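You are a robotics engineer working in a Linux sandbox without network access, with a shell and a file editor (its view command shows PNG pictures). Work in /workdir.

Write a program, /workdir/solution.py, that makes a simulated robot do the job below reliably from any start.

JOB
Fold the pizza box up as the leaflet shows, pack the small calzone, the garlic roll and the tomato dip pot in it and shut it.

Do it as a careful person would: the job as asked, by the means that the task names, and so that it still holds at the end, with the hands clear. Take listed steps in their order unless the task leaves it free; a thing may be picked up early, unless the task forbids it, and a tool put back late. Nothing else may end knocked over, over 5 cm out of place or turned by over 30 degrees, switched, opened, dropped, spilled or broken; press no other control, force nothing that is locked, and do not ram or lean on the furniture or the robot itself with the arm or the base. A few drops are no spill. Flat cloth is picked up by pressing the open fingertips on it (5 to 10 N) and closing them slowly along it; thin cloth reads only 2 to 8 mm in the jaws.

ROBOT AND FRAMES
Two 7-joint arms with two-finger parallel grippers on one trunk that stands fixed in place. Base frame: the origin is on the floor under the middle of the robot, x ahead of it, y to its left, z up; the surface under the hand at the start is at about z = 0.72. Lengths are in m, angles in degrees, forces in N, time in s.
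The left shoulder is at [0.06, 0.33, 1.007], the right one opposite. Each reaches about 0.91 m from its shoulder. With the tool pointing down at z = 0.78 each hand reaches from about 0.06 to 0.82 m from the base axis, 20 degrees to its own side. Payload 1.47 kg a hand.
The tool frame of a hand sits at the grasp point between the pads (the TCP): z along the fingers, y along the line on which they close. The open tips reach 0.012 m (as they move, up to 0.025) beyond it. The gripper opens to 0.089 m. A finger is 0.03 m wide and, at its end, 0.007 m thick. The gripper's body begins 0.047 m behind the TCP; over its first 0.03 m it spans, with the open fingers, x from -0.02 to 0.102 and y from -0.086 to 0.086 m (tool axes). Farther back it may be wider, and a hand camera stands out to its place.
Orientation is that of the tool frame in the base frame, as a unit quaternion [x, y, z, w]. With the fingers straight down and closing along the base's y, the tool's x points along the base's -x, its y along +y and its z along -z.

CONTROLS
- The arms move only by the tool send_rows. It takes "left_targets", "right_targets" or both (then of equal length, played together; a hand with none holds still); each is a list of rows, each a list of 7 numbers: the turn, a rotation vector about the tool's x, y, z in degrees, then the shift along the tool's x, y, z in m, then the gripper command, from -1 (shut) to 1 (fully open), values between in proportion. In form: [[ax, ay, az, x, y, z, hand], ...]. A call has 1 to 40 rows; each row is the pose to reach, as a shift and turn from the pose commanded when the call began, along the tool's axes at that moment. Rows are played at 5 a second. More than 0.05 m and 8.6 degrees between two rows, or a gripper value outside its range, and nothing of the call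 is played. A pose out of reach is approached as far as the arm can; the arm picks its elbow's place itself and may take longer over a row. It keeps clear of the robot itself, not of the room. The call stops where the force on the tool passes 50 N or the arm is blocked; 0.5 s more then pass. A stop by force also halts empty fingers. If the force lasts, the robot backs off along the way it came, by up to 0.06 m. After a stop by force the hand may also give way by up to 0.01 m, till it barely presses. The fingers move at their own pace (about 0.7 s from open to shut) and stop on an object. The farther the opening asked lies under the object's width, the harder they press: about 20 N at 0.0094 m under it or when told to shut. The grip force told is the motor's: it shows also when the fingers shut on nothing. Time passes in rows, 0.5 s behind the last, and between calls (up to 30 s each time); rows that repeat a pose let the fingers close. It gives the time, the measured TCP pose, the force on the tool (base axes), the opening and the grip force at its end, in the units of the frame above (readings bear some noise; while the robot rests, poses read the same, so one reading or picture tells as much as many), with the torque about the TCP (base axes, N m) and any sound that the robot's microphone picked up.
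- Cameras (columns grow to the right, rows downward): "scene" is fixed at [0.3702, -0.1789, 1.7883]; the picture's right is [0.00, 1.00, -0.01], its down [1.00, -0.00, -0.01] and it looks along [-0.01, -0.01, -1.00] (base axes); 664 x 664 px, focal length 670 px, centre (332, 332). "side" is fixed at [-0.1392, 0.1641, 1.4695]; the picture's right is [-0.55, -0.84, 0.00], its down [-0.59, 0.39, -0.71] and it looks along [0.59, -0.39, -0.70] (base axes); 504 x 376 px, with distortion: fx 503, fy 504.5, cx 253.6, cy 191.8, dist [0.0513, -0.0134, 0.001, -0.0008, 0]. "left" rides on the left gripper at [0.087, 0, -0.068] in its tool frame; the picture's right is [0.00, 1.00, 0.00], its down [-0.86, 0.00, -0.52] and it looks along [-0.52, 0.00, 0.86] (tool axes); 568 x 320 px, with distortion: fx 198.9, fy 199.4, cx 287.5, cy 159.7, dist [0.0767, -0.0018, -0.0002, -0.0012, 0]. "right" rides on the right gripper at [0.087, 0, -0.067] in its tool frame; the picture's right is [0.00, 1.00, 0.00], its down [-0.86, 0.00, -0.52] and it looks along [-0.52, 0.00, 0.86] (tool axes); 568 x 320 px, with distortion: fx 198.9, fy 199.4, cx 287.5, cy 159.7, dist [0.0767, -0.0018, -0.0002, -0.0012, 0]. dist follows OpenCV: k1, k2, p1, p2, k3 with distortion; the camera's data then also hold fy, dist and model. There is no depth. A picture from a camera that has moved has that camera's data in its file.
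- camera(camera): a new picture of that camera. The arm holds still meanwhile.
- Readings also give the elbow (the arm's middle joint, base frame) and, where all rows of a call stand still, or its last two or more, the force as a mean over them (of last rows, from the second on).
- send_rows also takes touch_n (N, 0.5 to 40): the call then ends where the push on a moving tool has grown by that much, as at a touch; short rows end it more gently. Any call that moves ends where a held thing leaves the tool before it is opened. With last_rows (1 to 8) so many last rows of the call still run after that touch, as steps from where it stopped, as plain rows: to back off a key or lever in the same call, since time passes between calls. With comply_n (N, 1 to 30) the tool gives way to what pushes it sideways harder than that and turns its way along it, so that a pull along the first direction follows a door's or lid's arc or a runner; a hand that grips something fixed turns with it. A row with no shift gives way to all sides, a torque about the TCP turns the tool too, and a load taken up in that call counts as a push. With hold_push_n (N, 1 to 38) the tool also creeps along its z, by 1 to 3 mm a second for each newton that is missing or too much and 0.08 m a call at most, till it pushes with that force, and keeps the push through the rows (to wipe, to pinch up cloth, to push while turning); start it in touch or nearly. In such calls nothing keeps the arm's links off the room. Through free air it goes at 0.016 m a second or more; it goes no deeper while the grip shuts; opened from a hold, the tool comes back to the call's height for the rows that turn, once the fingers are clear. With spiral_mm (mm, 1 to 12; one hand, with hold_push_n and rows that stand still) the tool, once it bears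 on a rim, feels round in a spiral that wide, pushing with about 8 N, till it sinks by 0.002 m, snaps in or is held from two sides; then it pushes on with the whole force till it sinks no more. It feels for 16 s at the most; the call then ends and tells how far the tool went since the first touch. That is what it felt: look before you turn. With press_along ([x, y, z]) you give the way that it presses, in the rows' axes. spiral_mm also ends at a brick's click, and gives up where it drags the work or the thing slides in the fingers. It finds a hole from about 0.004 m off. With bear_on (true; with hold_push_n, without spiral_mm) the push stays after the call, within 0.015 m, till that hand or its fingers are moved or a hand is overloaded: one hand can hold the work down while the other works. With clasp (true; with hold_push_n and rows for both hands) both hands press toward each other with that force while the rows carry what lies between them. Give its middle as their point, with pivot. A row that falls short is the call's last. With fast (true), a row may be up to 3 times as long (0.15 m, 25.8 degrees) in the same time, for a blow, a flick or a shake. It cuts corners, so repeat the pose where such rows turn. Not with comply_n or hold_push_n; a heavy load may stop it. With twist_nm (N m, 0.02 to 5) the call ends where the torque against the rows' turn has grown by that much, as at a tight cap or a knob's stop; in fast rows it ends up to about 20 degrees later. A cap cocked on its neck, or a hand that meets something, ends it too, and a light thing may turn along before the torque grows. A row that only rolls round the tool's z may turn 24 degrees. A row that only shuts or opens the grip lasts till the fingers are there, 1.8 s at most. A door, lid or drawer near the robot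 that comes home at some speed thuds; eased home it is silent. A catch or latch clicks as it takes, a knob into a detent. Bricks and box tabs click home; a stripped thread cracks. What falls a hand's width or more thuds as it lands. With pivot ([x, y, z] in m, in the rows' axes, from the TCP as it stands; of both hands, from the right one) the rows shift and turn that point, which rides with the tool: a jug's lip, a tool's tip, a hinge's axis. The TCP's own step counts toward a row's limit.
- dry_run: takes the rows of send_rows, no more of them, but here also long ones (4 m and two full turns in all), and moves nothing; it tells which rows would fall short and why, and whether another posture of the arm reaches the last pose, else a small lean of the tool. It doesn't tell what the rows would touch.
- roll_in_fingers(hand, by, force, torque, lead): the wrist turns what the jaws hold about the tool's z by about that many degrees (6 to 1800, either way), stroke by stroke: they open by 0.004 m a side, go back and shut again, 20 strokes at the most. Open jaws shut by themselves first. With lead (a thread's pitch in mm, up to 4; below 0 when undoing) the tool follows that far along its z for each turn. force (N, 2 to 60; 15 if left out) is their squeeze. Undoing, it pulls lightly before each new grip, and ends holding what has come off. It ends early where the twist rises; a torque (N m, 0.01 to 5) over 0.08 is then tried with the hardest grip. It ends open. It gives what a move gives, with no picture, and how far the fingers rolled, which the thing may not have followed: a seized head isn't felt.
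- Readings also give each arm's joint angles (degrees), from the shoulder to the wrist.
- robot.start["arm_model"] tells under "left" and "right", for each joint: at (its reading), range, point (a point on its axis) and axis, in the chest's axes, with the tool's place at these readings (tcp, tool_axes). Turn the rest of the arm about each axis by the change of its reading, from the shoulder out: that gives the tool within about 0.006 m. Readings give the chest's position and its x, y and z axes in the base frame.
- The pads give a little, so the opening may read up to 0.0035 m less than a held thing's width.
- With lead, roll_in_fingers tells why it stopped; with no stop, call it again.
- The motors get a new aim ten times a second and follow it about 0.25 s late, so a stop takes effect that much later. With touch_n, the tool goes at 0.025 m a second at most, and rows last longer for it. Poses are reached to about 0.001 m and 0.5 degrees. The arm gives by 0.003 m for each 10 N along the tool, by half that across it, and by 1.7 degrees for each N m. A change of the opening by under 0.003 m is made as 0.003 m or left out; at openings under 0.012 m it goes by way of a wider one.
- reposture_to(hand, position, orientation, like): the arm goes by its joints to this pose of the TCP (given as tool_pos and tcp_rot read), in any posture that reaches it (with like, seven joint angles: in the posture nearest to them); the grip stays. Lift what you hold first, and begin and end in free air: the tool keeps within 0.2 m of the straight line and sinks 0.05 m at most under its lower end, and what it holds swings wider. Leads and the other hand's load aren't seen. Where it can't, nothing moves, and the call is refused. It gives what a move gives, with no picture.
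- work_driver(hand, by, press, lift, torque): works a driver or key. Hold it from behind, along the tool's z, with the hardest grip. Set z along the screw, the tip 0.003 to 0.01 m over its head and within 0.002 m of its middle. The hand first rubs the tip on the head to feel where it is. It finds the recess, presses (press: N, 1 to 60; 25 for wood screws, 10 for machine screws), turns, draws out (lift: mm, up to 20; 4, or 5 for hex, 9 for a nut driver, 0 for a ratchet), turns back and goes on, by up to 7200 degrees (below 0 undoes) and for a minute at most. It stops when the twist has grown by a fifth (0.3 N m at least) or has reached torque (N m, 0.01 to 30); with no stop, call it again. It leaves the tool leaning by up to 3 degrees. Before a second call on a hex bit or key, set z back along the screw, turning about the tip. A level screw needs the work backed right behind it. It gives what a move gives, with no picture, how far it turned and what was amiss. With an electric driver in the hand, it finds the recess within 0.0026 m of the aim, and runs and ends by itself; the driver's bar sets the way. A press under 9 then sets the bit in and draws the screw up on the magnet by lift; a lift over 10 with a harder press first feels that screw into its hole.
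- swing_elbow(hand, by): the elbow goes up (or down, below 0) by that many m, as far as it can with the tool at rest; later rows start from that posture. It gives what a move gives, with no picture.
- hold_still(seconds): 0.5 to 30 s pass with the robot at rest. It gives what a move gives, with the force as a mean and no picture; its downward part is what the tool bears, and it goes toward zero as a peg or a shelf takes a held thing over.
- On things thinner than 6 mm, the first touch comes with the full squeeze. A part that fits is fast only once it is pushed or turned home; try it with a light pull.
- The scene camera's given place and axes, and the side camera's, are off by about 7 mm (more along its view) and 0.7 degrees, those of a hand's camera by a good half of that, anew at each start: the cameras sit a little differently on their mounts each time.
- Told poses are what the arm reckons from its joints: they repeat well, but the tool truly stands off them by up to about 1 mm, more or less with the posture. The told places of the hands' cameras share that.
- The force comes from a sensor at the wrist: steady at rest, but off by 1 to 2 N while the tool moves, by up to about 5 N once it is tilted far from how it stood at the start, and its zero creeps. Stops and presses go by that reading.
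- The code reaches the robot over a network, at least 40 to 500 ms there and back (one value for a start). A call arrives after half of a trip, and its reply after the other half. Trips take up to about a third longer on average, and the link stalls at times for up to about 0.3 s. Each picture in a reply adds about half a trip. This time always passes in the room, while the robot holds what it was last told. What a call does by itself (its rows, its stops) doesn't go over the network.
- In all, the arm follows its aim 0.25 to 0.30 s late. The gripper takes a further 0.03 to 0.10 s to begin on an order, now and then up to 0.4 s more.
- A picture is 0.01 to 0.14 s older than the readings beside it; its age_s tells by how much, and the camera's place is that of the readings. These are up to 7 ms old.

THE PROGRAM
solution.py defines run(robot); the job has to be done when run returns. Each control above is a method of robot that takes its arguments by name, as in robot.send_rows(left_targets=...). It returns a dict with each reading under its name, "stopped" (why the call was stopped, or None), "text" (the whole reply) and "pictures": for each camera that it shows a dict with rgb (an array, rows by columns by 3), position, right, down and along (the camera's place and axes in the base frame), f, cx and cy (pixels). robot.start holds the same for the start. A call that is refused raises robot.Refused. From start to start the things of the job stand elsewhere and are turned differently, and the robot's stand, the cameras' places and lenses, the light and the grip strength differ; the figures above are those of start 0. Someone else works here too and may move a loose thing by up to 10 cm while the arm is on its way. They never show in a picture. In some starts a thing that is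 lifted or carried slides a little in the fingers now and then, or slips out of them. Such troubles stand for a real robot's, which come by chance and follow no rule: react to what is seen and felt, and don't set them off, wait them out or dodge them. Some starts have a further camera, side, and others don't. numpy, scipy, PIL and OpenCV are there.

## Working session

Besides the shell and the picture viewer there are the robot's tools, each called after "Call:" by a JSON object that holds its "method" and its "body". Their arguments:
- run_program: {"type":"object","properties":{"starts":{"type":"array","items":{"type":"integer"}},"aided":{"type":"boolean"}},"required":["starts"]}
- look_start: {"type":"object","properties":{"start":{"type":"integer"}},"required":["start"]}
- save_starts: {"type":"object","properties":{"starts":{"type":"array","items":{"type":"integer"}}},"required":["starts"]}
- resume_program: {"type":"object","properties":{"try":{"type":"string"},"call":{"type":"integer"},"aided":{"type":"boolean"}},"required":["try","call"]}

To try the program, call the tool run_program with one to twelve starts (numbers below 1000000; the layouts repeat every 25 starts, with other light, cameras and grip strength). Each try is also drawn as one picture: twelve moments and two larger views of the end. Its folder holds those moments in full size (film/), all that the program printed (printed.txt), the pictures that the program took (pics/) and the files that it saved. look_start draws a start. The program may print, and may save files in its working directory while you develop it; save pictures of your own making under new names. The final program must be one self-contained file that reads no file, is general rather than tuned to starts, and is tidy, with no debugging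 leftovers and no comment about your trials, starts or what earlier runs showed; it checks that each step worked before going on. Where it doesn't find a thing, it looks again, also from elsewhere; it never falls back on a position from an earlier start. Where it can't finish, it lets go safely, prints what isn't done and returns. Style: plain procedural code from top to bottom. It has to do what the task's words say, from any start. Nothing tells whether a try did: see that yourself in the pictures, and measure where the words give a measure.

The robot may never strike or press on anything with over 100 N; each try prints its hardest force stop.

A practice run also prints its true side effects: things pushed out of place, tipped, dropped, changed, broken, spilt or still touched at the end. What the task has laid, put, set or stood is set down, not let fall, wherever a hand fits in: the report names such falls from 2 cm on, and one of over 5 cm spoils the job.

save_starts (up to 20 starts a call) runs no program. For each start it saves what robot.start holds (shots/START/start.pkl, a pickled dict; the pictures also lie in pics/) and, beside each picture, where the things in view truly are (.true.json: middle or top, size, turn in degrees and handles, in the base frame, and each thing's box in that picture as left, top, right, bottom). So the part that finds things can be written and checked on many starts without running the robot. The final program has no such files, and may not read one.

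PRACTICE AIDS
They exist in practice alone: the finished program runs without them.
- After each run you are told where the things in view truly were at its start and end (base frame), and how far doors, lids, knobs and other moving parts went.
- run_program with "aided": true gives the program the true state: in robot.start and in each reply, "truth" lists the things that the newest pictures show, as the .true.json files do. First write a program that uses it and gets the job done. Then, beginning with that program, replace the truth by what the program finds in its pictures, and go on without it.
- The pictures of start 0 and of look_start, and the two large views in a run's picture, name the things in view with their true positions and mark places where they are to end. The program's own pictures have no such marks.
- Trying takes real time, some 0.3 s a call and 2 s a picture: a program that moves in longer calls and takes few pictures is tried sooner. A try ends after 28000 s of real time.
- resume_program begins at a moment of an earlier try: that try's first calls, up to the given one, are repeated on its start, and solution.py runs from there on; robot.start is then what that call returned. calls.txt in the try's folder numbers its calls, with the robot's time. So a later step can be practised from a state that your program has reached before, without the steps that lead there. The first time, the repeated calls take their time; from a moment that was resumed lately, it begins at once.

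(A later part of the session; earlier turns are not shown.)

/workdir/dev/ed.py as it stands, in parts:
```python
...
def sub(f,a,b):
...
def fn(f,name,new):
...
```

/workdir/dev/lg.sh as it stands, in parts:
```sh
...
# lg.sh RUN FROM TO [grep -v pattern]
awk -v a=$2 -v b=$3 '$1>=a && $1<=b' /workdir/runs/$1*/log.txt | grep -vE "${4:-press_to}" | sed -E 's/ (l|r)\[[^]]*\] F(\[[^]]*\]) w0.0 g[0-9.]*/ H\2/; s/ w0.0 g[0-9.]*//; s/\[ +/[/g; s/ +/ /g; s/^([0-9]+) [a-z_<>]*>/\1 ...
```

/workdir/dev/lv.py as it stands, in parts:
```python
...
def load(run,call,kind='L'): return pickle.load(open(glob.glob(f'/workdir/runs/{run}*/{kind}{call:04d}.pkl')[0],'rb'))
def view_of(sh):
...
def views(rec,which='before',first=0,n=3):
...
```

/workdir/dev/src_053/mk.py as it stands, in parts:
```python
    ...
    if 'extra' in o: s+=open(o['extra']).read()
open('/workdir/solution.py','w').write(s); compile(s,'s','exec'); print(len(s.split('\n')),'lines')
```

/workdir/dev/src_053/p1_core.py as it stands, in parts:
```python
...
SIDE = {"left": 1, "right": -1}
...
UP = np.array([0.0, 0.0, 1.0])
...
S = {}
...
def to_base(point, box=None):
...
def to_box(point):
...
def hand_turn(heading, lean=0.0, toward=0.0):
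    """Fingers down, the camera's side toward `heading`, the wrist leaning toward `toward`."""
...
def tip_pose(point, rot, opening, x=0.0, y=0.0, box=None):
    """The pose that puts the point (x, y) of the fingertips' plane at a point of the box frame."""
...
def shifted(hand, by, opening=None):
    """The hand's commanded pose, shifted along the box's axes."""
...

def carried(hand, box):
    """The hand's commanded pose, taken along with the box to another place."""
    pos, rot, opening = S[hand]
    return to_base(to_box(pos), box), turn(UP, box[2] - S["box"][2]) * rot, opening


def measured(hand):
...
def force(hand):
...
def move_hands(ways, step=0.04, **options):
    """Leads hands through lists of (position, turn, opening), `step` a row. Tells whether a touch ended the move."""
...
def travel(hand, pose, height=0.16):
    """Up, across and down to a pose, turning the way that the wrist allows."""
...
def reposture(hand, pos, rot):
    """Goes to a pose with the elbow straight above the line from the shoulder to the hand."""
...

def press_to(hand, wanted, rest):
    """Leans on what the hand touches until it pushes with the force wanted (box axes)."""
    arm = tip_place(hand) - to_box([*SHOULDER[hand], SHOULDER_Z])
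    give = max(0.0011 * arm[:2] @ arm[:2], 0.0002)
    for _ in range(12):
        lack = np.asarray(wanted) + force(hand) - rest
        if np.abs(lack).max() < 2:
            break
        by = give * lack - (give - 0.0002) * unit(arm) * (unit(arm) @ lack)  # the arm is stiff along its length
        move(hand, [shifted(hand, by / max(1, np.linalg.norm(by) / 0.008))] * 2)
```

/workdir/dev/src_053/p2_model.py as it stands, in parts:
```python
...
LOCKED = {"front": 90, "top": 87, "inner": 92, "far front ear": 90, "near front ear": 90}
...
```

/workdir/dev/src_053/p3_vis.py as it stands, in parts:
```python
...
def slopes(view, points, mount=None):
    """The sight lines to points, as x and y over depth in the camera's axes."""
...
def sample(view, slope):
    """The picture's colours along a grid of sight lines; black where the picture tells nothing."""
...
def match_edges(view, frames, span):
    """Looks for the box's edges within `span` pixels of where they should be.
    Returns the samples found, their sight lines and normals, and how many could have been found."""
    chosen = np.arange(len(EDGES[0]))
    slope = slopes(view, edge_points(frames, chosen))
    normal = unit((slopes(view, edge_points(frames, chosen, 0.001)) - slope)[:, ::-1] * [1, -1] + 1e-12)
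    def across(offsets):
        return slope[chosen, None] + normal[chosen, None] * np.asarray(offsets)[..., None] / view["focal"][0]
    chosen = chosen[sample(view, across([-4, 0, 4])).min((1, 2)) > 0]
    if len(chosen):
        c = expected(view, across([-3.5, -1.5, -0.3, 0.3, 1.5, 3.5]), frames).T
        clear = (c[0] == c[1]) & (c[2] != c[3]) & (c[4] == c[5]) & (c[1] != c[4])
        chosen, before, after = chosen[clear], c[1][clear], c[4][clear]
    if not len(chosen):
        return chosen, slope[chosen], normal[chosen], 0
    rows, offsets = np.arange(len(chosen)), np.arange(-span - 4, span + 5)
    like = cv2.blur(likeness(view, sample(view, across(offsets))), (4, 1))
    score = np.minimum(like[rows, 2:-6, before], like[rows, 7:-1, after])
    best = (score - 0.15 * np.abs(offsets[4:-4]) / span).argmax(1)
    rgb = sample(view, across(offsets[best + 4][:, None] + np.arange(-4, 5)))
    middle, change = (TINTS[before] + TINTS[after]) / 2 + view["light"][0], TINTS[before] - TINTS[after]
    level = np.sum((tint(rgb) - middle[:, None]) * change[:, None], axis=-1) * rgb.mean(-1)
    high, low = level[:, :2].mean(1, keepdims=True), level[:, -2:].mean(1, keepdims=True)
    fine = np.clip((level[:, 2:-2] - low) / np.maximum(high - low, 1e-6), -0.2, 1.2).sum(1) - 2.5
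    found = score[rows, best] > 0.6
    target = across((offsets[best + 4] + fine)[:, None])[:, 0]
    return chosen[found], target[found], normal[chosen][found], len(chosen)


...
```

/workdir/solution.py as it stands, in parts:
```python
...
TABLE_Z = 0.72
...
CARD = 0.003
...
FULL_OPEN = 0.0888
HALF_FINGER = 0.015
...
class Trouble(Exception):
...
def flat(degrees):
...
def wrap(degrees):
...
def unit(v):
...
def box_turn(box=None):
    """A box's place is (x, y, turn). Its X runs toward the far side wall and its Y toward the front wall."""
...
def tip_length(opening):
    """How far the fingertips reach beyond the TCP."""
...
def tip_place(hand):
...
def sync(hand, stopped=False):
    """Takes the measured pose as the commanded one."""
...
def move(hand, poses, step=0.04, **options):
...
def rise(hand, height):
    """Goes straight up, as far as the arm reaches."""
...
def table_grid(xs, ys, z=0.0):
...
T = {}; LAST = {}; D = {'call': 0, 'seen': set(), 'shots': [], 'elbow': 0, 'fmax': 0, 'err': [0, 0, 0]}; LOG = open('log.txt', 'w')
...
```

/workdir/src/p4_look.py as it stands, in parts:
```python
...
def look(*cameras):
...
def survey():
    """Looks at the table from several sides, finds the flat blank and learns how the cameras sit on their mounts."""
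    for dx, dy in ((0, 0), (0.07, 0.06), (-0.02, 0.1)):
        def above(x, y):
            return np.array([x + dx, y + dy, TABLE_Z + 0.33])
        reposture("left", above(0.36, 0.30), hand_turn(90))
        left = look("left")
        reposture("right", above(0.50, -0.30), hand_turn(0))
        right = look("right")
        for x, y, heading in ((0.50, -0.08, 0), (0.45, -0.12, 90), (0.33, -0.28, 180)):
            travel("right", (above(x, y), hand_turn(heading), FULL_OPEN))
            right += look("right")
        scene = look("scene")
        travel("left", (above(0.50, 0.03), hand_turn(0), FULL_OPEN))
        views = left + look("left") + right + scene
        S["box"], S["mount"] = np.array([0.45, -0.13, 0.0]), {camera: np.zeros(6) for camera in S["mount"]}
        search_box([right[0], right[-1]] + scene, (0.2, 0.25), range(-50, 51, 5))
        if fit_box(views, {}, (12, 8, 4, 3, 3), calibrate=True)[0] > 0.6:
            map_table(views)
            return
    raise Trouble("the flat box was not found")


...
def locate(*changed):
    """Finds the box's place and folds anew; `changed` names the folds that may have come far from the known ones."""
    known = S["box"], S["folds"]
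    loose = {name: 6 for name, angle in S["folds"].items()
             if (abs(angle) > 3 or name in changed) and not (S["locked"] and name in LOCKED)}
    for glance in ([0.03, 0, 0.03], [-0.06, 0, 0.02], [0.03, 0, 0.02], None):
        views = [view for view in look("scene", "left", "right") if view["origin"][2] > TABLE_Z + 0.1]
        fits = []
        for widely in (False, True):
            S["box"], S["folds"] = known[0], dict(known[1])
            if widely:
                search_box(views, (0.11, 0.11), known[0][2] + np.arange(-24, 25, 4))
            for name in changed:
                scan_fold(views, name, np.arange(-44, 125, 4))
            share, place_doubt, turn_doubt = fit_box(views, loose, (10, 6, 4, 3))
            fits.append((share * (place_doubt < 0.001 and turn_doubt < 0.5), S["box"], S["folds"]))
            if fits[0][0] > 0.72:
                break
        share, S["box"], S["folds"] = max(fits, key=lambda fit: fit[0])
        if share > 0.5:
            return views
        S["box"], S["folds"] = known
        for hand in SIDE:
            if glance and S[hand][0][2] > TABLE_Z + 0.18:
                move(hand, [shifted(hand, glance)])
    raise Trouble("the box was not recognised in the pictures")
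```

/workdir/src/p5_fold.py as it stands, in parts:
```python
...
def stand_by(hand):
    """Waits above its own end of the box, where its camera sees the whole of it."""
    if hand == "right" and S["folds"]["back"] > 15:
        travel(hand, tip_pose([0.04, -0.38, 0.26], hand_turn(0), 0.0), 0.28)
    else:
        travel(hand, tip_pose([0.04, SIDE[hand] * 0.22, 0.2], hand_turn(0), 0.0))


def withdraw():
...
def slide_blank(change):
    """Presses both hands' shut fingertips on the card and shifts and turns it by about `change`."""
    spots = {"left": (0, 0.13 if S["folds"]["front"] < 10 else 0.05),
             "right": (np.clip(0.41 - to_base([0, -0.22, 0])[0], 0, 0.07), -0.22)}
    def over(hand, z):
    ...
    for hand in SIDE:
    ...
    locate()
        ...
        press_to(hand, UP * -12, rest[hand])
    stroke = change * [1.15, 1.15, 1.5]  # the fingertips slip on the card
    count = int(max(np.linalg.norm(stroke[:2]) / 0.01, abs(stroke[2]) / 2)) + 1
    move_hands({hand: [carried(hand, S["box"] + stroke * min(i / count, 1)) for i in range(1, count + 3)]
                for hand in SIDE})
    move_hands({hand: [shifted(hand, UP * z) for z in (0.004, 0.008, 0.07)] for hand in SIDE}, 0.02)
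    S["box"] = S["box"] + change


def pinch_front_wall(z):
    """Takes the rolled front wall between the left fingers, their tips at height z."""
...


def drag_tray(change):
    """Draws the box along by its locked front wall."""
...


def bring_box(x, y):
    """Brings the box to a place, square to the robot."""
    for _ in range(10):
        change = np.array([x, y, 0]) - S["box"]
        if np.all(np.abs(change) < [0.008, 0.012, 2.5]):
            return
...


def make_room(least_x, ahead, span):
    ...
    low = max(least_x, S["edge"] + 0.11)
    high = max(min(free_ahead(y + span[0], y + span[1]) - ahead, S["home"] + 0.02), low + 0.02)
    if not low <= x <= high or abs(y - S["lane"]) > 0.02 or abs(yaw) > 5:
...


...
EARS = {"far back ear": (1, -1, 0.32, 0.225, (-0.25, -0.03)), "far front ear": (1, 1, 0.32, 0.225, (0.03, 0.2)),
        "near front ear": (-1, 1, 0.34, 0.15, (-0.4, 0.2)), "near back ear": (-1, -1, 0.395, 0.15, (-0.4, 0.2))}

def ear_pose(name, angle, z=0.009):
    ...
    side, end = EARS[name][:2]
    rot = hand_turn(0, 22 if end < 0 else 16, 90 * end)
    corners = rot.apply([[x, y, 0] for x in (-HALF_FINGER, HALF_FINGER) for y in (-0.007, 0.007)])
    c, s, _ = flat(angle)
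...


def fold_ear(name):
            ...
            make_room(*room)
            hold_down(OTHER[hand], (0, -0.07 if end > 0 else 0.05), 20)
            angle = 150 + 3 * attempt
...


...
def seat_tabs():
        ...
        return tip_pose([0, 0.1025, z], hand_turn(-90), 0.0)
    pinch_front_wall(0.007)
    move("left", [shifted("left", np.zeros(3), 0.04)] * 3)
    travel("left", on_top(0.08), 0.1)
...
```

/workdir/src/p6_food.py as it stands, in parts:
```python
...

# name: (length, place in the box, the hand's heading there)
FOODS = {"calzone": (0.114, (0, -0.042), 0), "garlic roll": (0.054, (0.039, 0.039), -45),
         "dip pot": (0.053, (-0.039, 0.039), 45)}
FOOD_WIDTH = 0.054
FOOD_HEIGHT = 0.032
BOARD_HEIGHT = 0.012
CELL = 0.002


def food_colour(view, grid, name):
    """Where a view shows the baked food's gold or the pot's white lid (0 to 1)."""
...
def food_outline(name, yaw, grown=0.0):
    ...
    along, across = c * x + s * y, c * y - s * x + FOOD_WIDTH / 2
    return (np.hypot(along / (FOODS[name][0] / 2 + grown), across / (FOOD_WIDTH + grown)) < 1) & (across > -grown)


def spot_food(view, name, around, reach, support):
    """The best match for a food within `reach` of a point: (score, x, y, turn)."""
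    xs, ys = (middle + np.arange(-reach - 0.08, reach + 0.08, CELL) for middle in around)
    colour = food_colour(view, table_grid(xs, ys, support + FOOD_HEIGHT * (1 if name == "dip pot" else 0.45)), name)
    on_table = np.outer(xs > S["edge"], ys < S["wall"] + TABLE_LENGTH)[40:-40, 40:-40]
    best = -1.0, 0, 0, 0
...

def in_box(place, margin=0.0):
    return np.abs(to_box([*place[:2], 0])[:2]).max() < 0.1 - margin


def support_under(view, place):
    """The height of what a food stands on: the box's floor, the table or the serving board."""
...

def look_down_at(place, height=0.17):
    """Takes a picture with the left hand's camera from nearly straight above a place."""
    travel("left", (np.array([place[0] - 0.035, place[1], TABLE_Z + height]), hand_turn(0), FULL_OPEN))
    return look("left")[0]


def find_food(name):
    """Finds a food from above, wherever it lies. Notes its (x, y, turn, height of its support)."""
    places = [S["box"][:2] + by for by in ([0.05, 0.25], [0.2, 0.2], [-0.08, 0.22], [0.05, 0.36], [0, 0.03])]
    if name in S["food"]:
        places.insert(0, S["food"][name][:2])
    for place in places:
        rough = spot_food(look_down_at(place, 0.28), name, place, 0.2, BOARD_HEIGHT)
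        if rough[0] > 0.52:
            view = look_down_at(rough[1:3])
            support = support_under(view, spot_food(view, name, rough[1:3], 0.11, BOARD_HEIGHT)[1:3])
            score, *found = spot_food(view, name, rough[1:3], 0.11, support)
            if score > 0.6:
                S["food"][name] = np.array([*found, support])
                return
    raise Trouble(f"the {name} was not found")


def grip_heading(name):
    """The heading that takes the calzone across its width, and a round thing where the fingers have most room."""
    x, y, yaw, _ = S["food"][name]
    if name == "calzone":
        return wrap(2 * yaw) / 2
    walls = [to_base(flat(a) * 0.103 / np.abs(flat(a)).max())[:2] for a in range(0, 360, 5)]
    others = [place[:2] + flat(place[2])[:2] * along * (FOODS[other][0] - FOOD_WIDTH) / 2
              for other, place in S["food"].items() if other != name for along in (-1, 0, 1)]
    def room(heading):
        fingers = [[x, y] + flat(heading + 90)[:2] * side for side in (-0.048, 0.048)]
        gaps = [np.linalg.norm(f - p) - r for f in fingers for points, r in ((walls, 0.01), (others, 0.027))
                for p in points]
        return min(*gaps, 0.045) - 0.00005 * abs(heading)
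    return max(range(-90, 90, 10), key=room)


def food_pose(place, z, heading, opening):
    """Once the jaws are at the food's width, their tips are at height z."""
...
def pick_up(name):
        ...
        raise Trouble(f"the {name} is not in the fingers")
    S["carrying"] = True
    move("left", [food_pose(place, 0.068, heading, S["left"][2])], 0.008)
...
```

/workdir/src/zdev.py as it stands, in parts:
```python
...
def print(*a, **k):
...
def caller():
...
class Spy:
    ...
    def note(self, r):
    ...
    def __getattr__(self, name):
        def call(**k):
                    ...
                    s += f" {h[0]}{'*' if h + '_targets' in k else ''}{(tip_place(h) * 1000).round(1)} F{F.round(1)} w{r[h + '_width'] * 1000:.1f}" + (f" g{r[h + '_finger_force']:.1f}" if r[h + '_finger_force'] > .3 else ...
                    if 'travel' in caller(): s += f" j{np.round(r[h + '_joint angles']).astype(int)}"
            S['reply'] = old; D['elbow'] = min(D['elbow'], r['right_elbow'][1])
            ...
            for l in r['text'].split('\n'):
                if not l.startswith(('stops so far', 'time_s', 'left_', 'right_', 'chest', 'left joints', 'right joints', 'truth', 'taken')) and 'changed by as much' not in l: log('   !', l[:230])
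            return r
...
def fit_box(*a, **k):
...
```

```bash
cd /workdir; python3 - <<'E'
import pickle
st=pickle.load(open('shots/0/start.pkl','rb'))
m=st['arm_model']['right']
print({k:(v if k!='joints' else None) for k,v in m.items()})
for j in m['joints']: print(j)
E
ls runs/054_start1/F07*; python3 - <<'E'
exec(open('/workdir/dev/lv.py').read())
r=load('054_start1',728,'F') if glob.glob('/workdir/runs/054_start1/F0728.pkl') else None
fs=sorted(glob.glob('/workdir/runs/054_start1/F07*.pkl')); ims=[]
for f in fs:
    n=int(f[-8:-4])
    if 725<n<736:
        r=pickle.load(open(f,'rb')); ims.append(cv2.imdecode(r['shot']['pic']['rgb'],1)); print(n, r['T']['small calzone'])
cv2.imwrite('/workdir/dev/b.png',np.hstack(ims[-2:])[...,::-1])
E
```

```text
{'at': [114.62, -39.32, -87.56, 99.27, -39.52, 84.34, -147.5], 'range': [[-175.0, 175.0], [-116.0, 118.0], [-175.0, 175.0], [-3.0, 181.0], [-175.0, 175.0], [-95.0, 178.0], [-175.0, 175.0]], 'point': [[0.06, -0.33, 0.0], [0.06, -0.33, 0.0], [0.1373, -0.4988, 0.2267], [0.1843, -0.4754, 0.2281], [0.5035, -0.3312, 0.2541], [0.5035, -0.3312, 0.2541], [0.5677, -0.2905, 0.1571]], 'axis': [[0.0, 0.0, 1.0], [-0.9091, -0.4166, 0.0], [0.264, -0.5761, 0.7736], [-0.3608, 0.6849, 0.6331], [0.8403, 0.5332, -0.0979], [-0.5357, 0.8444, -0.0002], [0.0007, 0.0002, -1.0]], 'slides': [False, False, False, False, False, False, False], 'tcp': [0.5678, -0.2905, 0.0073], 'tool_axes': [[-1.0, 0.0019, -0.0007], [0.0019, 1.0, 0.0002], [0.0007, 0.0002, -1.0]]}
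runs/054_start1/F0700.pkl
runs/054_start1/F0702.pkl
runs/054_start1/F0704.pkl
runs/054_start1/F0709.pkl
runs/054_start1/F0728.pkl
runs/054_start1/F0730.pkl
runs/054_start1/F0735.pkl
runs/054_start1/F0740.pkl
runs/054_start1/F0742.pkl
runs/054_start1/F0747.pkl
runs/054_start1/F0752.pkl
runs/054_start1/F0754.pkl
runs/054_start1/F0759.pkl
runs/054_start1/F0764.pkl
runs/054_start1/F0766.pkl
runs/054_start1/F0771.pkl
runs/054_start1/F0776.pkl
runs/054_start1/F0778.pkl
runs/054_start1/F0783.pkl
728 {'name': 'small calzone', 'centre': [0.389, 0.105, 0.743], 'size': [0.054, 0.116, 0.032], 'yaw': 89.0, 'tilt': 18, 'foot_top_z': [0.719, 0.767]}
730 {'name': 'small calzone', 'centre': [0.389, 0.105, 0.743], 'size': [0.054, 0.116, 0.032], 'yaw': 89.0, 'tilt': 18, 'foot_top_z': [0.719, 0.767]}
735 {'name': 'small calzone', 'centre': [0.389, 0.105, 0.743], 'size': [0.054, 0.116, 0.032], 'yaw': 89.0, 'tilt': 18, 'foot_top_z': [0.719, 0.767]}Traceback (most recent call last):
  File "<stdin>", line 5, in <module>
KeyError: 'joints'
```

View /workdir/dev/b.png

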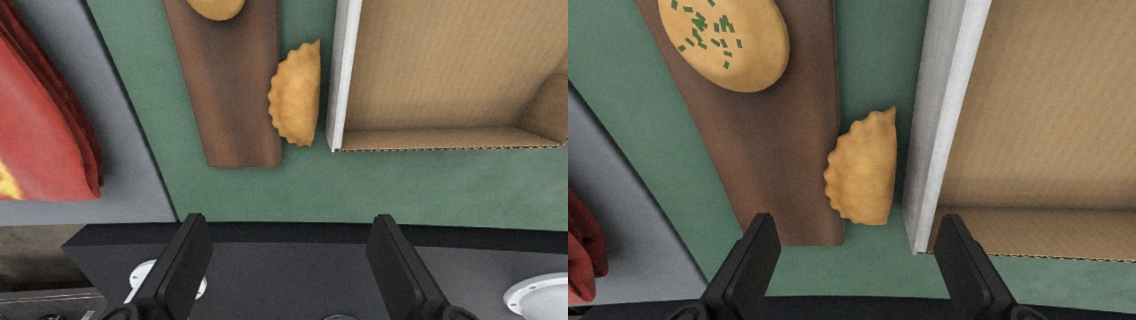

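```bash
cd /workdir; cat > /tmp/e.py <<'E'
exec(open('/workdir/dev/ed.py').read())
sub('p3_vis.py','''    return chosen[found], target[found], normal[chosen][found], len(chosen)''','''    plain = like[:, [span + 1, span + 7]].sum(-1).min(1) > 0.4  # neither side shows something foreign
    return chosen[found], target[found], normal[chosen][found], np.sum(found | plain)''')
sub('p1_core.py','''def press_to(hand, wanted, rest):''','''def right_elbow_up(hand):
    pass


def press_to(hand, wanted, rest):'''.replace('''def right_elbow_up(hand):
    pass
''','''def elbow_up(hand):
    """Brings an elbow that has swung to the side back over the arm, away from the wall."""
    if abs(S["reply"][hand + "_joint angles"][2]) > 20:
        note(S["robot"].swing_elbow(hand=hand, by=0.3))
    if abs(S["reply"][hand + "_joint angles"][2]) > 35:
        reposture(hand, *S[hand][:2])
'''))
sub('p5_fold.py','''        travel(hand, tip_pose([0.04, SIDE[hand] * 0.22, 0.2], hand_turn(0), 0.0))
''','''        travel(hand, tip_pose([0.04, SIDE[hand] * 0.22, 0.2], hand_turn(0), 0.0))
    elbow_up(hand)
''')
sub('p5_fold.py','''    stroke = change * [1.15, 1.15, 1.5]  # the fingertips slip on the card
    count = int(max(np.linalg.norm(stroke[:2]) / 0.01, abs(stroke[2]) / 2)) + 1
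    move_hands({hand: [carried(hand, S["box"] + stroke * min(i / count, 1)) for i in range(1, count + 3)]
                for hand in SIDE})
    move_hands({hand: [shifted(hand, UP * z) for z in (0.004, 0.008, 0.07)] for hand in SIDE}, 0.02)
    S["box"] = S["box"] + change
''','''    goal, stroke = S["box"] + change, change * [1.15, 1.15, 1.5]  # the fingertips slip on the card
    count = int(max(np.linalg.norm(stroke[:2]) / 0.012, abs(stroke[2]) / 3)) + 1
    for _ in range(count):
        ease = {hand: UP * np.clip((force(hand) - rest[hand])[2] - 12, -6, 10) * 0.00015 for hand in SIDE}
        move_hands({hand: [carried(hand, S["box"] + stroke / count, ease[hand])] for hand in SIDE}, 0.004)
        S["box"] = S["box"] + stroke / count
    move_hands({hand: [shifted(hand, UP * z) for z in (0.004, 0.008, 0.07)] for hand in SIDE}, 0.02)
    S["box"] = goal
''')
sub('p1_core.py','''def carried(hand, box):''','''def carried(hand, box, by=0.0):''')
sub('p1_core.py','''    return to_base(to_box(pos), box), turn''','''    return to_base(to_box(pos) + by, box), turn''')
sub('p5_fold.py','''    rot = hand_turn(0, 22 if end < 0 else 16, 90 * end)
''','''    lean = 16 if end > 0 else 22 if side > 0 else np.interp(angle, [-20, 20, 70], [-10, 0, 20])
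    rot = hand_turn(0, lean, 90 * end)
''')
sub('p5_fold.py','''"near back ear": (-1, -1, 0.395, 0.15, (-0.4, 0.2))}''','''"near back ear": (-1, -1, 0.415, 0.145, (-0.4, 0.2))}''')
sub('p5_fold.py','''(0, -0.07 if end > 0 else 0.05), 20)''','''(0, -0.07 if end > 0 else 0.065), 20)''')
sub('zdev.py','''and 'changed by as much' not in l''','''and 'changed by as much' not in l and 'hardest press' not in l''')
sub('zdev.py','''if 'travel' in caller():''','''if 'travel' in caller() or 'elbow' in caller() or 'fold_ear' in caller():''')
E
python3 /tmp/e.py; python3 - <<'E'
exec(open('/workdir/dev/lv.py').read())
for run,call in (('054_start2',29),('053',687),('053',710),('054_start12',734)):
    rec=load(run,call); vs=[v for v in views(rec) if v['origin'][2]>.82]; S['folds']=dict(rec['after']['folds']); b=rec['after']['box'].copy(); out=[]
    for d in ([0,0,0],[.03,0,0],[0,.03,0],[0,.048,0],[.05,.05,5],[0,0,10]):
        S['box']=b+d; S['folds']=dict(rec['after']['folds'])
        r=fit_box(vs,{n:6 for n,a in S['folds'].items() if abs(a)>3 and not (S['locked'] and n in LOCKED)},(10,6,4,3)); out.append((round(float(r[0]),2),round(float(np.linalg.norm((S['box']-b)[:2])*1000))))
    print(run,call,out)
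E
cd src; ./mk.py dev from=054_start5:fold_ears to=lock_front_wall
```

```text
054_start2 29 [(0.61, 0), (0.16, 2), (0.61, 0), (0.25, 1), (0.04, 78), (0.6, 0)]
053 687 [(0.69, 0), (0.7, 0), (0.69, 0), (0.29, 29), (0.0, 73), (0.7, 0)]
053 710 [(0.58, 0), (0.58, 0), (0.15, 13), (0.14, 37), (0.0, 84), (0.59, 0)]
054_start12 734 [(0.79, 0), (0.14, 19), (0.79, 0), (0.4, 0), (0.04, 62), (0.8, 0)]
resume 054_start5 call 183
1482 lines
```

Call:
{"method": "resume_program", "body": {"try": "054_start5", "call": 183, "aided": true}}

```text
start 5: the program ran to its end; ended at 908 s after 297 calls; force stops 0; side effects: none; picture: runs/055_start5/film.png
truly, at the start (base frame, m): pizza box middle [0.377, -0.135, 0.721], turned -162.0 degrees; small calzone middle [0.433, 0.199, 0.748], turned -107.0 degrees; pizza box inside top [0.377, -0.137, 0.723], turned -162.0 degrees; garlic roll middle [0.318, 0.233, 0.748], turned 73.0 degrees; tomato dip pot middle [0.24, 0.257, 0.748], turned -107.0 degrees; pizza box left side middle [0.496, -0.095, 0.721], turned to 0.0 degrees (shut 90.0, open 0.0); box leaflet middle [0.696, -0.1, 0.853], turned -83.0 degrees; pizza box left front ear middle [0.454, 0.03, 0.721], turned to -0.0 degrees (shut 90.0, open 0.0); folded red t-shirt middle [0.38, 0.492, 0.751], turned -89.0 degrees; pizza box front wall middle [0.335, -0.011, 0.721], turned to -0.0 degrees (shut 90.0, open 0.0); pizza box left back ear middle [0.537, -0.219, 0.721], turned to 0.0 degrees (shut 90.0, open 0.0); pizza box back wall middle [0.418, -0.259, 0.721], turned to 0.0 degrees (shut 90.0, open 0.0); serving board middle [0.352, 0.223, 0.726], turned -107.0 degrees; pizza box wall top middle [0.327, 0.015, 0.721], turned to -0.0 degrees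 (shut 90.0, open 0.0); folded red t-shirt middle [0.388, 0.497, 0.73], turned -91.0 degrees; pizza box inner wall middle [0.318, 0.041, 0.721], turned to 0.0 degrees (shut 90.0, open 0.0)
truly, at the end (base frame, m): pizza box middle [0.402, -0.13, 0.721], turned -179.0 degrees; small calzone middle [0.433, 0.199, 0.748], turned -107.0 degrees; pizza box inside top [0.402, -0.132, 0.723], turned -179.0 degrees; garlic roll middle [0.318, 0.233, 0.748], turned 73.0 degrees; tomato dip pot middle [0.24, 0.257, 0.748], turned -107.0 degrees; pizza box wall top middle [0.4, -0.026, 0.77], turned to 89.1 degrees (shut 90.0, open 0.0); pizza box lid middle [0.405, -0.386, 0.721], turned to -0.0 degrees (shut 90.0, open 0.0); pizza box front wall middle [0.4, -0.023, 0.746], turned to 89.4 degrees (shut 90.0, open 0.0); pizza box left front ear middle [0.473, -0.026, 0.746], turned to 89.6 degrees (shut 90.0, open 0.0); pizza box left back ear middle [0.477, -0.233, 0.745], turned to 88.9 degrees (shut 90.0, open 0.0); pizza box inner wall middle [0.4, -0.03, 0.746], turned to 90.1 degrees (shut 90.0, open 0.0); pizza box left lid wing middle [0.521, -0.388, 0.722], turned to 0.2 degrees (shut 90.0, open 0.0); pizza box back wall middle [0.403, -0.261, 0.721], turned to -0.0 degrees (shut 90.0, open 0.0); pizza box right front ear middle [0.328, -0.028, 0.746], turned to 89.6 degrees (shut 90.0, open 0.0); pizza box right back ear middle [0.328, -0.235, 0.745], turned to 87.4 degrees (shut 90.0, open 0.0); serving board middle [0.352, 0.223, 0.726], turned -107.0 degrees
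truly, parts that move: pizza box left side turns from 90 (shut) to 0 (open) degrees: 0 at the start, 0 to 157.8 on the way, 90 at the end; pizza box left front ear turns from 90 (shut) to 0 (open) degrees: -0 at the start, -69.1 to 150.2 on the way, 89.6 at the end; pizza box front wall turns from 90 (shut) to 0 (open) degrees: -0 at the start, -0 to 90.6 on the way, 89.4 at the end; pizza box left back ear turns from 90 (shut) to 0 (open) degrees: 0 at the start, -69 to 151.4 on the way, 88.9 at the end; pizza box back wall turns from 90 (shut) to 0 (open) degrees: 0 at the start, -0.1 to 0.4 on the way, -0 at the end; pizza box wall top turns from 90 (shut) to 0 (open) degrees: -0 at the start, -0 to 98 on the way, 89.1 at the end; pizza box inner wall turns from 90 (shut) to 0 (open) degrees: 0 at the start, 0 to 108.9 on the way, 90.1 at the end; pizza box right side turns from 90 (shut) to 0 (open) degrees: 0 at the start, 0 to 158.8 on the way, 90 at the end
480 The box is folded, packed and shut.
```

```bash
cd /workdir
grep "#####" runs/055_start5/log.txt | cut -c1-120; grep -E "slide_blank " runs/055_start5/log.txt | sed -E 's/ w0.0 g[0-9.]*//g; s/ +/ /g; s/\[ /[/g' | cut -c1-130 | head -24 | tail -14; grep -E "fold_ear |elbow_up|fold_ear>travel" runs/055_start5/log.txt | sed -E 's/ w0.0 g[0-9.]*//g; s/ +/ /g; s/\[ /[/g; s/ l\[[^r]*r\*/ r*/' | tail -7 | cut -c1-170
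```

```text
328 ##### 183 fold_ears [ 0.425 -0.132 -0.567] e[1.8 0.9 0.3] el0.22 fw=89 ffe=88 fbe=89 nw=89 nfe=87 nbe=88
406 ##### 328 front_wall [ 0.405 -0.127  0.547] e[1.8 2.7 0.2] el0.29 front=50 top=5
480 ##### 406 front_wall [ 0.403 -0.13   0.967] e[1.8 0.5 0.2] el0.28 front=89 top=89 inner=90 nfe=90
285 bring_box>slide_blank l*[8.3 130.1 3.3] F[-5.4 0.4 11.7] r*[61.4 -220.4 3.1] F[-5.4 -1.4 12.9] 
286 bring_box>slide_blank l*[8. 130.2 3.1] F[-6.1 1. 14.3] r*[61.2 -220.2 3.5] F[-5.4 -0.3 11.6] 
287 bring_box>slide_blank l*[9.4 130.9 3.2] F[-5.1 0.1 11.4] r*[61.7 -219.9 3.4] F[-5.6 -0.5 13.2] 
288 bring_box>slide_blank l*[9.3 130.9 3. ] F[-5.5 0.3 11.9] r*[61.6 -219.8 3.4] F[-4.5 -1. 11.6] 
289 bring_box>slide_blank l*[9.8 131. 3.2] F[-4.5 -0.1 11.2] r*[62.1 -219.5 3.5] F[-4.5 -1. 11.5] 
290 bring_box>slide_blank l*[9. 131.1 3.2] F[-5. 0.1 11.2] r*[61.1 -219.3 3.3] F[-5.2 -0.6 11.6] 
291 bring_box>slide_blank l*[9.5 130.7 3. ] F[-5. -0. 12.4] r*[61.9 -219.8 3.1] F[-4.3 -0.8 10.6] 
292 bring_box>slide_blank l*[-0.9 132.7 67.6] F[0.2 -0.3 0.3] r*[52.8 -220. 69.3] F[-0.3 -0.2 -0.7] 
334 bring_box>slide_blank l*[1. 131.2 7.5] F[0. -0.3 0.3] r*[0.8 -218.9 7.6] F[0.2 -0.4 -0.6] 
335 bring_box>slide_blank l*[1.5 131.2 3.3] F[-0.7 0.7 2.9] r*[0.6 -219.6 3.7] F[-1.3 -1.5 3.2] 
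345 bring_box>slide_blank l*[-3.5 131.9 3. ] F[5. 0.1 8.9] r*[-4.5 -219.2 3.4] F[2.7 -0.6 7.4] 
346 bring_box>slide_blank l*[-3.6 132. 3.1] F[4.3 -0.1 10.6] r*[-4.2 -219.5 3.4] F[3.1 -0.9 8.7] 
347 bring_box>slide_blank l*[-2.9 132.1 2.9] F[5.9 1.1 10.9] r*[-3.5 -219.6 3.2] F[2.9 -1.7 9.3] 
348 bring_box>slide_blank l*[-0.1 132.7 66.4] F[0.3 -0.2 0.3] r*[-1.5 -219.5 67.5] F[-0.2 -0.3 -0.4] 
315 fold_ear>travel r*[-142.8 -94.9 80.4] F[-0.6 0.1 -1.3] j[12 -28 23 167 3 44 30] 
316 fold_ears>fold_ear r*[-65.9 -75.7 8.6] F[1.7 -0.8 0.7] j[16 2 1 159 58 22 -37] nw=90 nbe=149
317 fold_ears>fold_ear l[0.5 52. 10.4] F[-0.9 1.1 19.8] j[6 35 40 128 30 5 -84] 
318 fold_ears>fold_ear r*[-83.9 -130.5 90.2] F[0.6 -0.6 0.7] j[5 -23 -1 165 25 40 -15] nbe=88
328 stand_by>elbow_up l[39.6 220.4 199.9] F[0.3 -0.3 0.3] j[5 2 26 118 -1 60 31] 
351 stand_by>elbow_up l[39.6 219.3 200.5] F[0.3 -0.2 0.1] j[8 -2 24 123 0 59 32] 
480 stand_by>elbow_up l[40.7 219.4 200.4] F[-0. -0.4 0.6] j[11 -3 21 124 1 59 33] 
```

```bash
cd /workdir; python3 - <<'E'
exec(open('/workdir/dev/lv.py').read())
ims=[]
for run,call in (('054_start7',None),):
    fs=sorted(glob.glob(f'/workdir/runs/{run}/L0*.pkl'))
    got={}
    for f in fs:
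        r=pickle.load(open(f,'rb'))
        for sh in r['shots'][:3]:
            if sh['name']=='left':
                w=round(sh['reply']['left_width'],2)
                if sh['reply']['left_tool_pos'][2]<.9 and w in (.05,.04,.09) : got.setdefault(w,(r,sh))
    r=pickle.load(open(sorted(glob.glob(f'/workdir/runs/{run}/F0*.pkl'))[-1],'rb')); got[.09]=({'before':r['S']},r['shot'])
    for w,(r,sh) in sorted(got.items()):
        S.clear(); S.update(r['before']); v=view_of(sh); v['rgb']=v['raw'].astype(np.float32); pos,rot=measured('left')
        y,z=np.meshgrid(np.arange(-.09,.09,.0004),np.arange(.035,-.045,-.0004))
        P=pos+rot.apply(np.stack([np.full(y.size,.015),y.ravel(),z.ravel()],1)); im=sample(v,slopes(v,P.reshape(*y.shape,3)))
        im=(255*(im/255)**.5).astype(np.uint8); im[12::25,:]//=2; im[:,::25]//=2; print(w,sh['reply']['left_width']); ims.append(im)
cv2.imwrite('/workdir/dev/b.png',np.hstack(ims)[...,::-1])
E
```

```text
0.04 0.04
0.05 0.0518
0.09 0.089
```

View /workdir/dev/b.png

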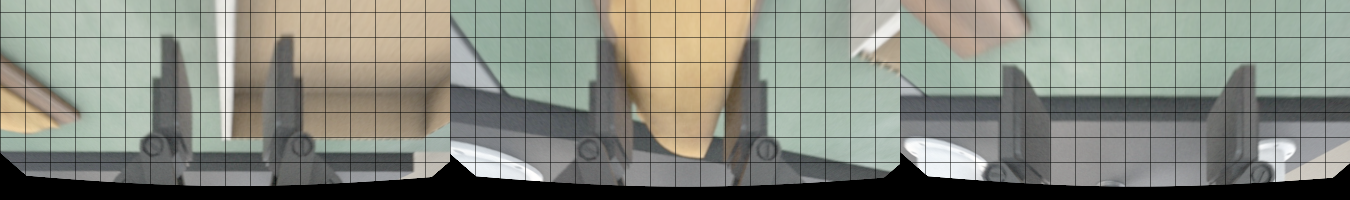

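```bash
cd /workdir; cat > /tmp/e.py <<'E'
exec(open('/workdir/dev/ed.py').read())
sub('p4_look.py','if share > 0.5:','if share > 0.42:')
sub('p4_look.py','calibrate=True)[0] > 0.6:','calibrate=True)[0] > 0.55:')
sub('p5_fold.py','- ahead, S["home"] + 0.02), low + 0.02)','- ahead, max(S["home"], 0.425) + 0.02), low + 0.02)')
fn('p5_fold.py','pinch_front_wall','''
def pinch_front_wall(x, z):
    """Takes the rolled front wall between the left fingers, their tips at height z."""
    travel("left", tip_pose([x, 0.103, 0.08], hand_turn(0), 0.03), 0.12)
    locate()
    move("left", [tip_pose([x, 0.103, height], hand_turn(0), 0.03) for height in (0.08, z)], 0.02)
    move("left", [shifted("left", np.zeros(3), 0.0)] * 5)
''')
fn('p5_fold.py','drag_tray','''
def drag_tray(change, x=0.0):
    """Draws the box along by its locked front wall."""
    pinch_front_wall(x, 0.033)
    move("left", [carried("left", S["box"] + change)], 0.012)
    S["box"] = S["box"] + change
    move("left", [shifted("left", np.zeros(3), 0.03)] * 3)
''')
sub('p5_fold.py','''    pinch_front_wall(0.007)
    move("left", [shifted("left", np.zeros(3), 0.04)] * 3)''','''    pinch_front_wall(0, 0.007)
    move("left", [shifted("left", np.zeros(3), 0.03)] * 3)''')
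s=open('p6_food.py').read()
head=s[:s.index('def look_down_at')]
head=head.replace('''# name: (length, place in the box, the hand's heading there)
FOODS = {"calzone": (0.114, (0, -0.042), 0), "garlic roll": (0.054, (0.039, 0.039), -45),
         "dip pot": (0.053, (-0.039, 0.039), 45)}
''','''FOODS = ("calzone", "garlic roll", "dip pot")
CALZONE_LENGTH = 0.114
''').replace('FOODS[name][0] / 2','CALZONE_LENGTH / 2').replace('BOARD_HEIGHT = 0.012\n','BOARD_HEIGHT = 0.012\nCARRY_HEIGHT = 0.07\n')
head=head.replace('''    colour = food_colour(view, table_grid(xs, ys, support + FOOD_HEIGHT * (1 if name == "dip pot" else 0.45)), name)
''','''    grid = table_grid(xs, ys, support + FOOD_HEIGHT * (1 if name == "dip pot" else 0.45))
    colour = food_colour(view, grid, name)
    for point in other_foods(name):
        colour[np.linalg.norm(grid[..., :2] - point, axis=-1) < FOOD_WIDTH / 2] = 0
''').replace('''def spot_food(''','''def other_foods(name):
    """The middles of discs, each as wide as a food, that cover the other foods."""
    return [place[:2] + flat(place[2])[:2] * along for other, place in S["food"].items() if other != name
            for along in ((-0.03, -0.015, 0, 0.015, 0.03) if other == "calzone" else [0])]


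def spot_food(''').replace('''def in_box(place, margin=0.0):
    return np.abs(to_box([*place[:2], 0])[:2]).max() < 0.1 - margin
''','''def box_place(place):
    return to_box([*place[:2], 0])[:2]


def in_box(place, margin=0.0):
    return np.abs(box_place(place)).max() < 0.103 + margin
''')
open('p6_food.py','w').write(head+'''def look_down_at(place, height=0.17):
    """Takes a picture with the left hand's camera from nearly straight above a place."""
    travel("left", (np.array([place[0] - 0.035, place[1], TABLE_Z + height]), hand_turn(0), FULL_OPEN))
    if height > 0.2:
        elbow_up("left")
    return look("left")[0]


def find_food(name):
    """Finds a food from above, wherever it is, and notes its (x, y, turn, height of its support).
    Tells whether it shows its whole outline, as it does when it lies flat."""
    places = [S["box"][:2] + by for by in ([0.05, 0.25], [0.2, 0.2], [-0.08, 0.22], [0.05, 0.36], [0, 0.03])]
    if name in S["food"]:
        places.insert(0, S["food"][name][:2])
    best = 0.25, None
    for place in places:
        rough = spot_food(look_down_at(place, 0.28), name, place, 0.2, BOARD_HEIGHT)
        if rough[0] > 0.2:
            view = look_down_at(rough[1:3])
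            support = support_under(view, spot_food(view, name, rough[1:3], 0.11, BOARD_HEIGHT)[1:3])
            score, *found = spot_food(view, name, rough[1:3], 0.11, support)
            if score > 0.62:
                S["food"][name] = np.array([*found, support])
                return True
            if score > best[0] and name in S["food"] and in_box(found, 0.06):
                best = score, np.array([*found, support])
    if best[1] is None:
        raise Trouble(f"the {name} was not found")
    S["food"][name] = best[1]
    return False


def choose_grip(name):
    """The heading and the opening that leave the fingers room beside the box's walls and the other foods."""
    place, yaw = S["food"][name][:2], S["food"][name][2]
    walls = [to_base(flat(a) * 0.103 / np.abs(flat(a)).max())[:2] for a in range(0, 360, 2)]
    def room(heading, opening):
        fingers = np.array([place + flat(heading + 90)[:2] * side * out + flat(heading)[:2] * along
                            for side in (-1, 1) for out in (0.03, opening / 2 + 0.007)
                            for along in (-HALF_FINGER, 0, HALF_FINGER)])
        return min(np.linalg.norm(fingers - point, axis=1).min() - gap
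                   for points, gap in ((walls, 0.014), (other_foods(name), 0.028)) for point in points)
    for opening in (FULL_OPEN, 0.078, 0.068):
        heading = max([wrap(2 * yaw) / 2] if name == "calzone" else range(-90, 90, 10),
                      key=lambda heading: min(room(heading, opening), 0.025) - 0.00005 * abs(heading))
        if room(heading, opening) > 0:
            return heading, opening
    return None


def free_food(name):
    """Gains room round a food: draws the box away from it, or else slides it along by its top."""
    place = S["food"][name][:2]
    x, y = box_place(place)
    if in_box(place, 0.07) and not in_box(place):
        away = [0, -np.sign(y), 0] if abs(y) > abs(x) else [-np.sign(x), 0, 0]
        drag_tray(box_turn().apply(away) * 0.04, -0.072 * np.sign(x))
        return
    nearest = min(other_foods(name), key=lambda point: np.linalg.norm(point - place))
    way = unit(np.append(S["box"][:2] - place if in_box(place) else place - nearest, 0))
    top = np.array([*place, TABLE_Z + tip_length(0)]) - way * 0.005
    travel("left", (top + UP * 0.075, hand_turn(0), 0.0), 0.12)
    if move("left", [(top + UP * 0.015, hand_turn(0), 0.0)], 0.002, touch_n=1.5):
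        move("left", [(S["left"][0] + way * 0.035, hand_turn(0), 0.0)], 0.002, hold_push_n=3)
    sync("left")


def food_pose(place, z, heading, opening):
    """Once the jaws are at the food's width, their tips are at height z."""
    return np.array([*place[:2], TABLE_Z + z + tip_length(FOOD_WIDTH)]), hand_turn(heading), opening


def grip_gently():
    """Tries ever narrower openings until the food is held with a few newtons."""
    for opening in np.arange(FOOD_WIDTH + 0.003, FOOD_WIDTH - 0.016, -0.0007):
        move("left", [shifted("left", np.zeros(3), width) for width in (opening + 0.004, opening, opening)])
        if S["reply"]["left_finger_force"] > 3.3:
            return True
    return False


def pick_up(name, heading, opening):
    place = S["food"][name]
    travel("left", food_pose(place, CARRY_HEIGHT, heading, opening), 0.12)
    score, *found = spot_food(look("left")[0], name, place[:2], 0.11, place[3])
    if score > 0.45 and np.linalg.norm(found[:2] - place[:2]) > 0.018:
        raise Trouble(f"the {name} has moved")
    if move("left", [food_pose(place, place[3] + 0.003, heading, opening)], 0.005, touch_n=4):
        if S["left"][0][2] > food_pose(place, place[3] + 0.014, heading, opening)[0][2]:
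            S["hemmed in"] = name
            raise Trouble(f"a finger met something beside the {name}")
        move("left", [shifted("left", UP * 0.002)])
    if not grip_gently():
        raise Trouble(f"the {name} is not in the fingers")
    S["carrying"] = True
    move("left", [food_pose(place, CARRY_HEIGHT, heading, S["left"][2])], 0.008)


def carry_to(name, spot):
    """Carries the food over its spot. There the fingers are to lie across the calzone, or along a diagonal."""
    for _ in range(2):
        locate()
        heading = S["box"][2] - 45 * np.sign(spot[0])
        move("left", [food_pose(to_base([*spot, 0]), CARRY_HEIGHT, heading, S["left"][2])], 0.015)
    if S["reply"]["left_finger_force"] < 1:
        raise Trouble(f"the {name} has slipped out")


def set_down(z):
    """Lowers the food until it stands, then opens the fingers."""
    move("left", [shifted("left", UP * (z - tip_place("left")[2]))], 0.003, touch_n=3)
    S["carrying"] = False
    move("left", [shifted("left", np.zeros(3), FOOD_WIDTH + 0.012)] * 3)
    move("left", [shifted("left", UP * 0.05)], 0.01)


def release_food():
    """Sets down whatever the left fingers still hold, and opens them."""
    if S["carrying"] and S["reply"]["left_finger_force"] > 1:
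        set_down(0.002)
    S["carrying"] = False
    if S["left"][2] > FOOD_WIDTH / 2:
        move("left", [shifted("left", np.zeros(3), max(S["left"][2], FOOD_WIDTH + 0.012))] * 2)


def pack(name, spot):
    """The step has worked when the food has been set down and is then seen at its spot."""
    put = False
    for _ in range(ATTEMPTS):
        try:
            lies_flat = find_food(name)
            locate()
            if put and lies_flat and np.linalg.norm(box_place(S["food"][name]) - spot) < 0.014:
                return
            put, grip = False, choose_grip(name)
            if S.pop("hemmed in", None) == name or not (lies_flat and grip):
                free_food(name)
                continue
            pick_up(name, *grip)
            carry_to(name, spot)
            set_down(CARD + 0.002)
            put, S["food"][name][:2] = True, S["left"][0][:2]
        except Trouble as trouble:
            print("Starting the step again:", trouble)
            release_food()
    raise Trouble(f"the {name} could not be packed")


def pack_food():
    for name in FOODS:
        find_food(name)
    side = 1 if S["food"]["garlic roll"][0] > S["food"]["dip pot"][0] else -1
    for name, spot in zip(FOODS, ((0, -0.042), (0.039 * side, 0.039), (-0.039 * side, 0.039))):
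        pack(name, spot)
'''.replace('ATTEMPTS','10'))
E
python3 /tmp/e.py; cd src; cat > x/e2.py <<'E'
DROPS={'calzone':[.125,.11,.10,.09,.075,.06],'garlic roll':[.115,.10,.085],'dip pot':[.115,.10,.085]}
exec(__import__('inspect').getsource(pack).replace('range(10)','range(40)')) if 0 else None
_carry=carry_to
def carry_to(name, spot):
    if DROPS[name]:
        y=DROPS[name].pop(0); locate()
        move("left", [food_pose(to_base([spot[0], y, 0]), CARRY_HEIGHT, S['box'][2]-20*np.sign(spot[0]), S["left"][2])], 0.015)
        S['carrying']=False; move('left',[shifted('left',np.zeros(3),.062)]*3); rise('left',.2); look('left')
        t=T[{'calzone': 'small calzone', 'dip pot': 'tomato dip pot'}.get(name, name)]
        raise Trouble(f"drop {name} {y} -> {(to_box(t['centre'])*1000).round()} yaw {t['yaw']} tilt {t.get('tilt')}")
    _carry(name, spot)
_free=free_food
def free_food(name):
    print('free', name, box_place(S['food'][name]).round(3)); _free(name)
E
./mk.py dev from=052_start0:pack_food to=pack_food extra=x/e2.py; sed -i 's/for _ in range(10):\n        try:\n            lies/X/' ../solution.py; python3 - <<'E'
s=open('/workdir/solution.py').read(); a='''    for _ in range(10):
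        try:
            lies'''; assert a in s; open('/workdir/solution.py','w').write(s.replace(a,a.replace('10','24')))
E
```

```text
resume 052_start0 call 551
1546 lines
```

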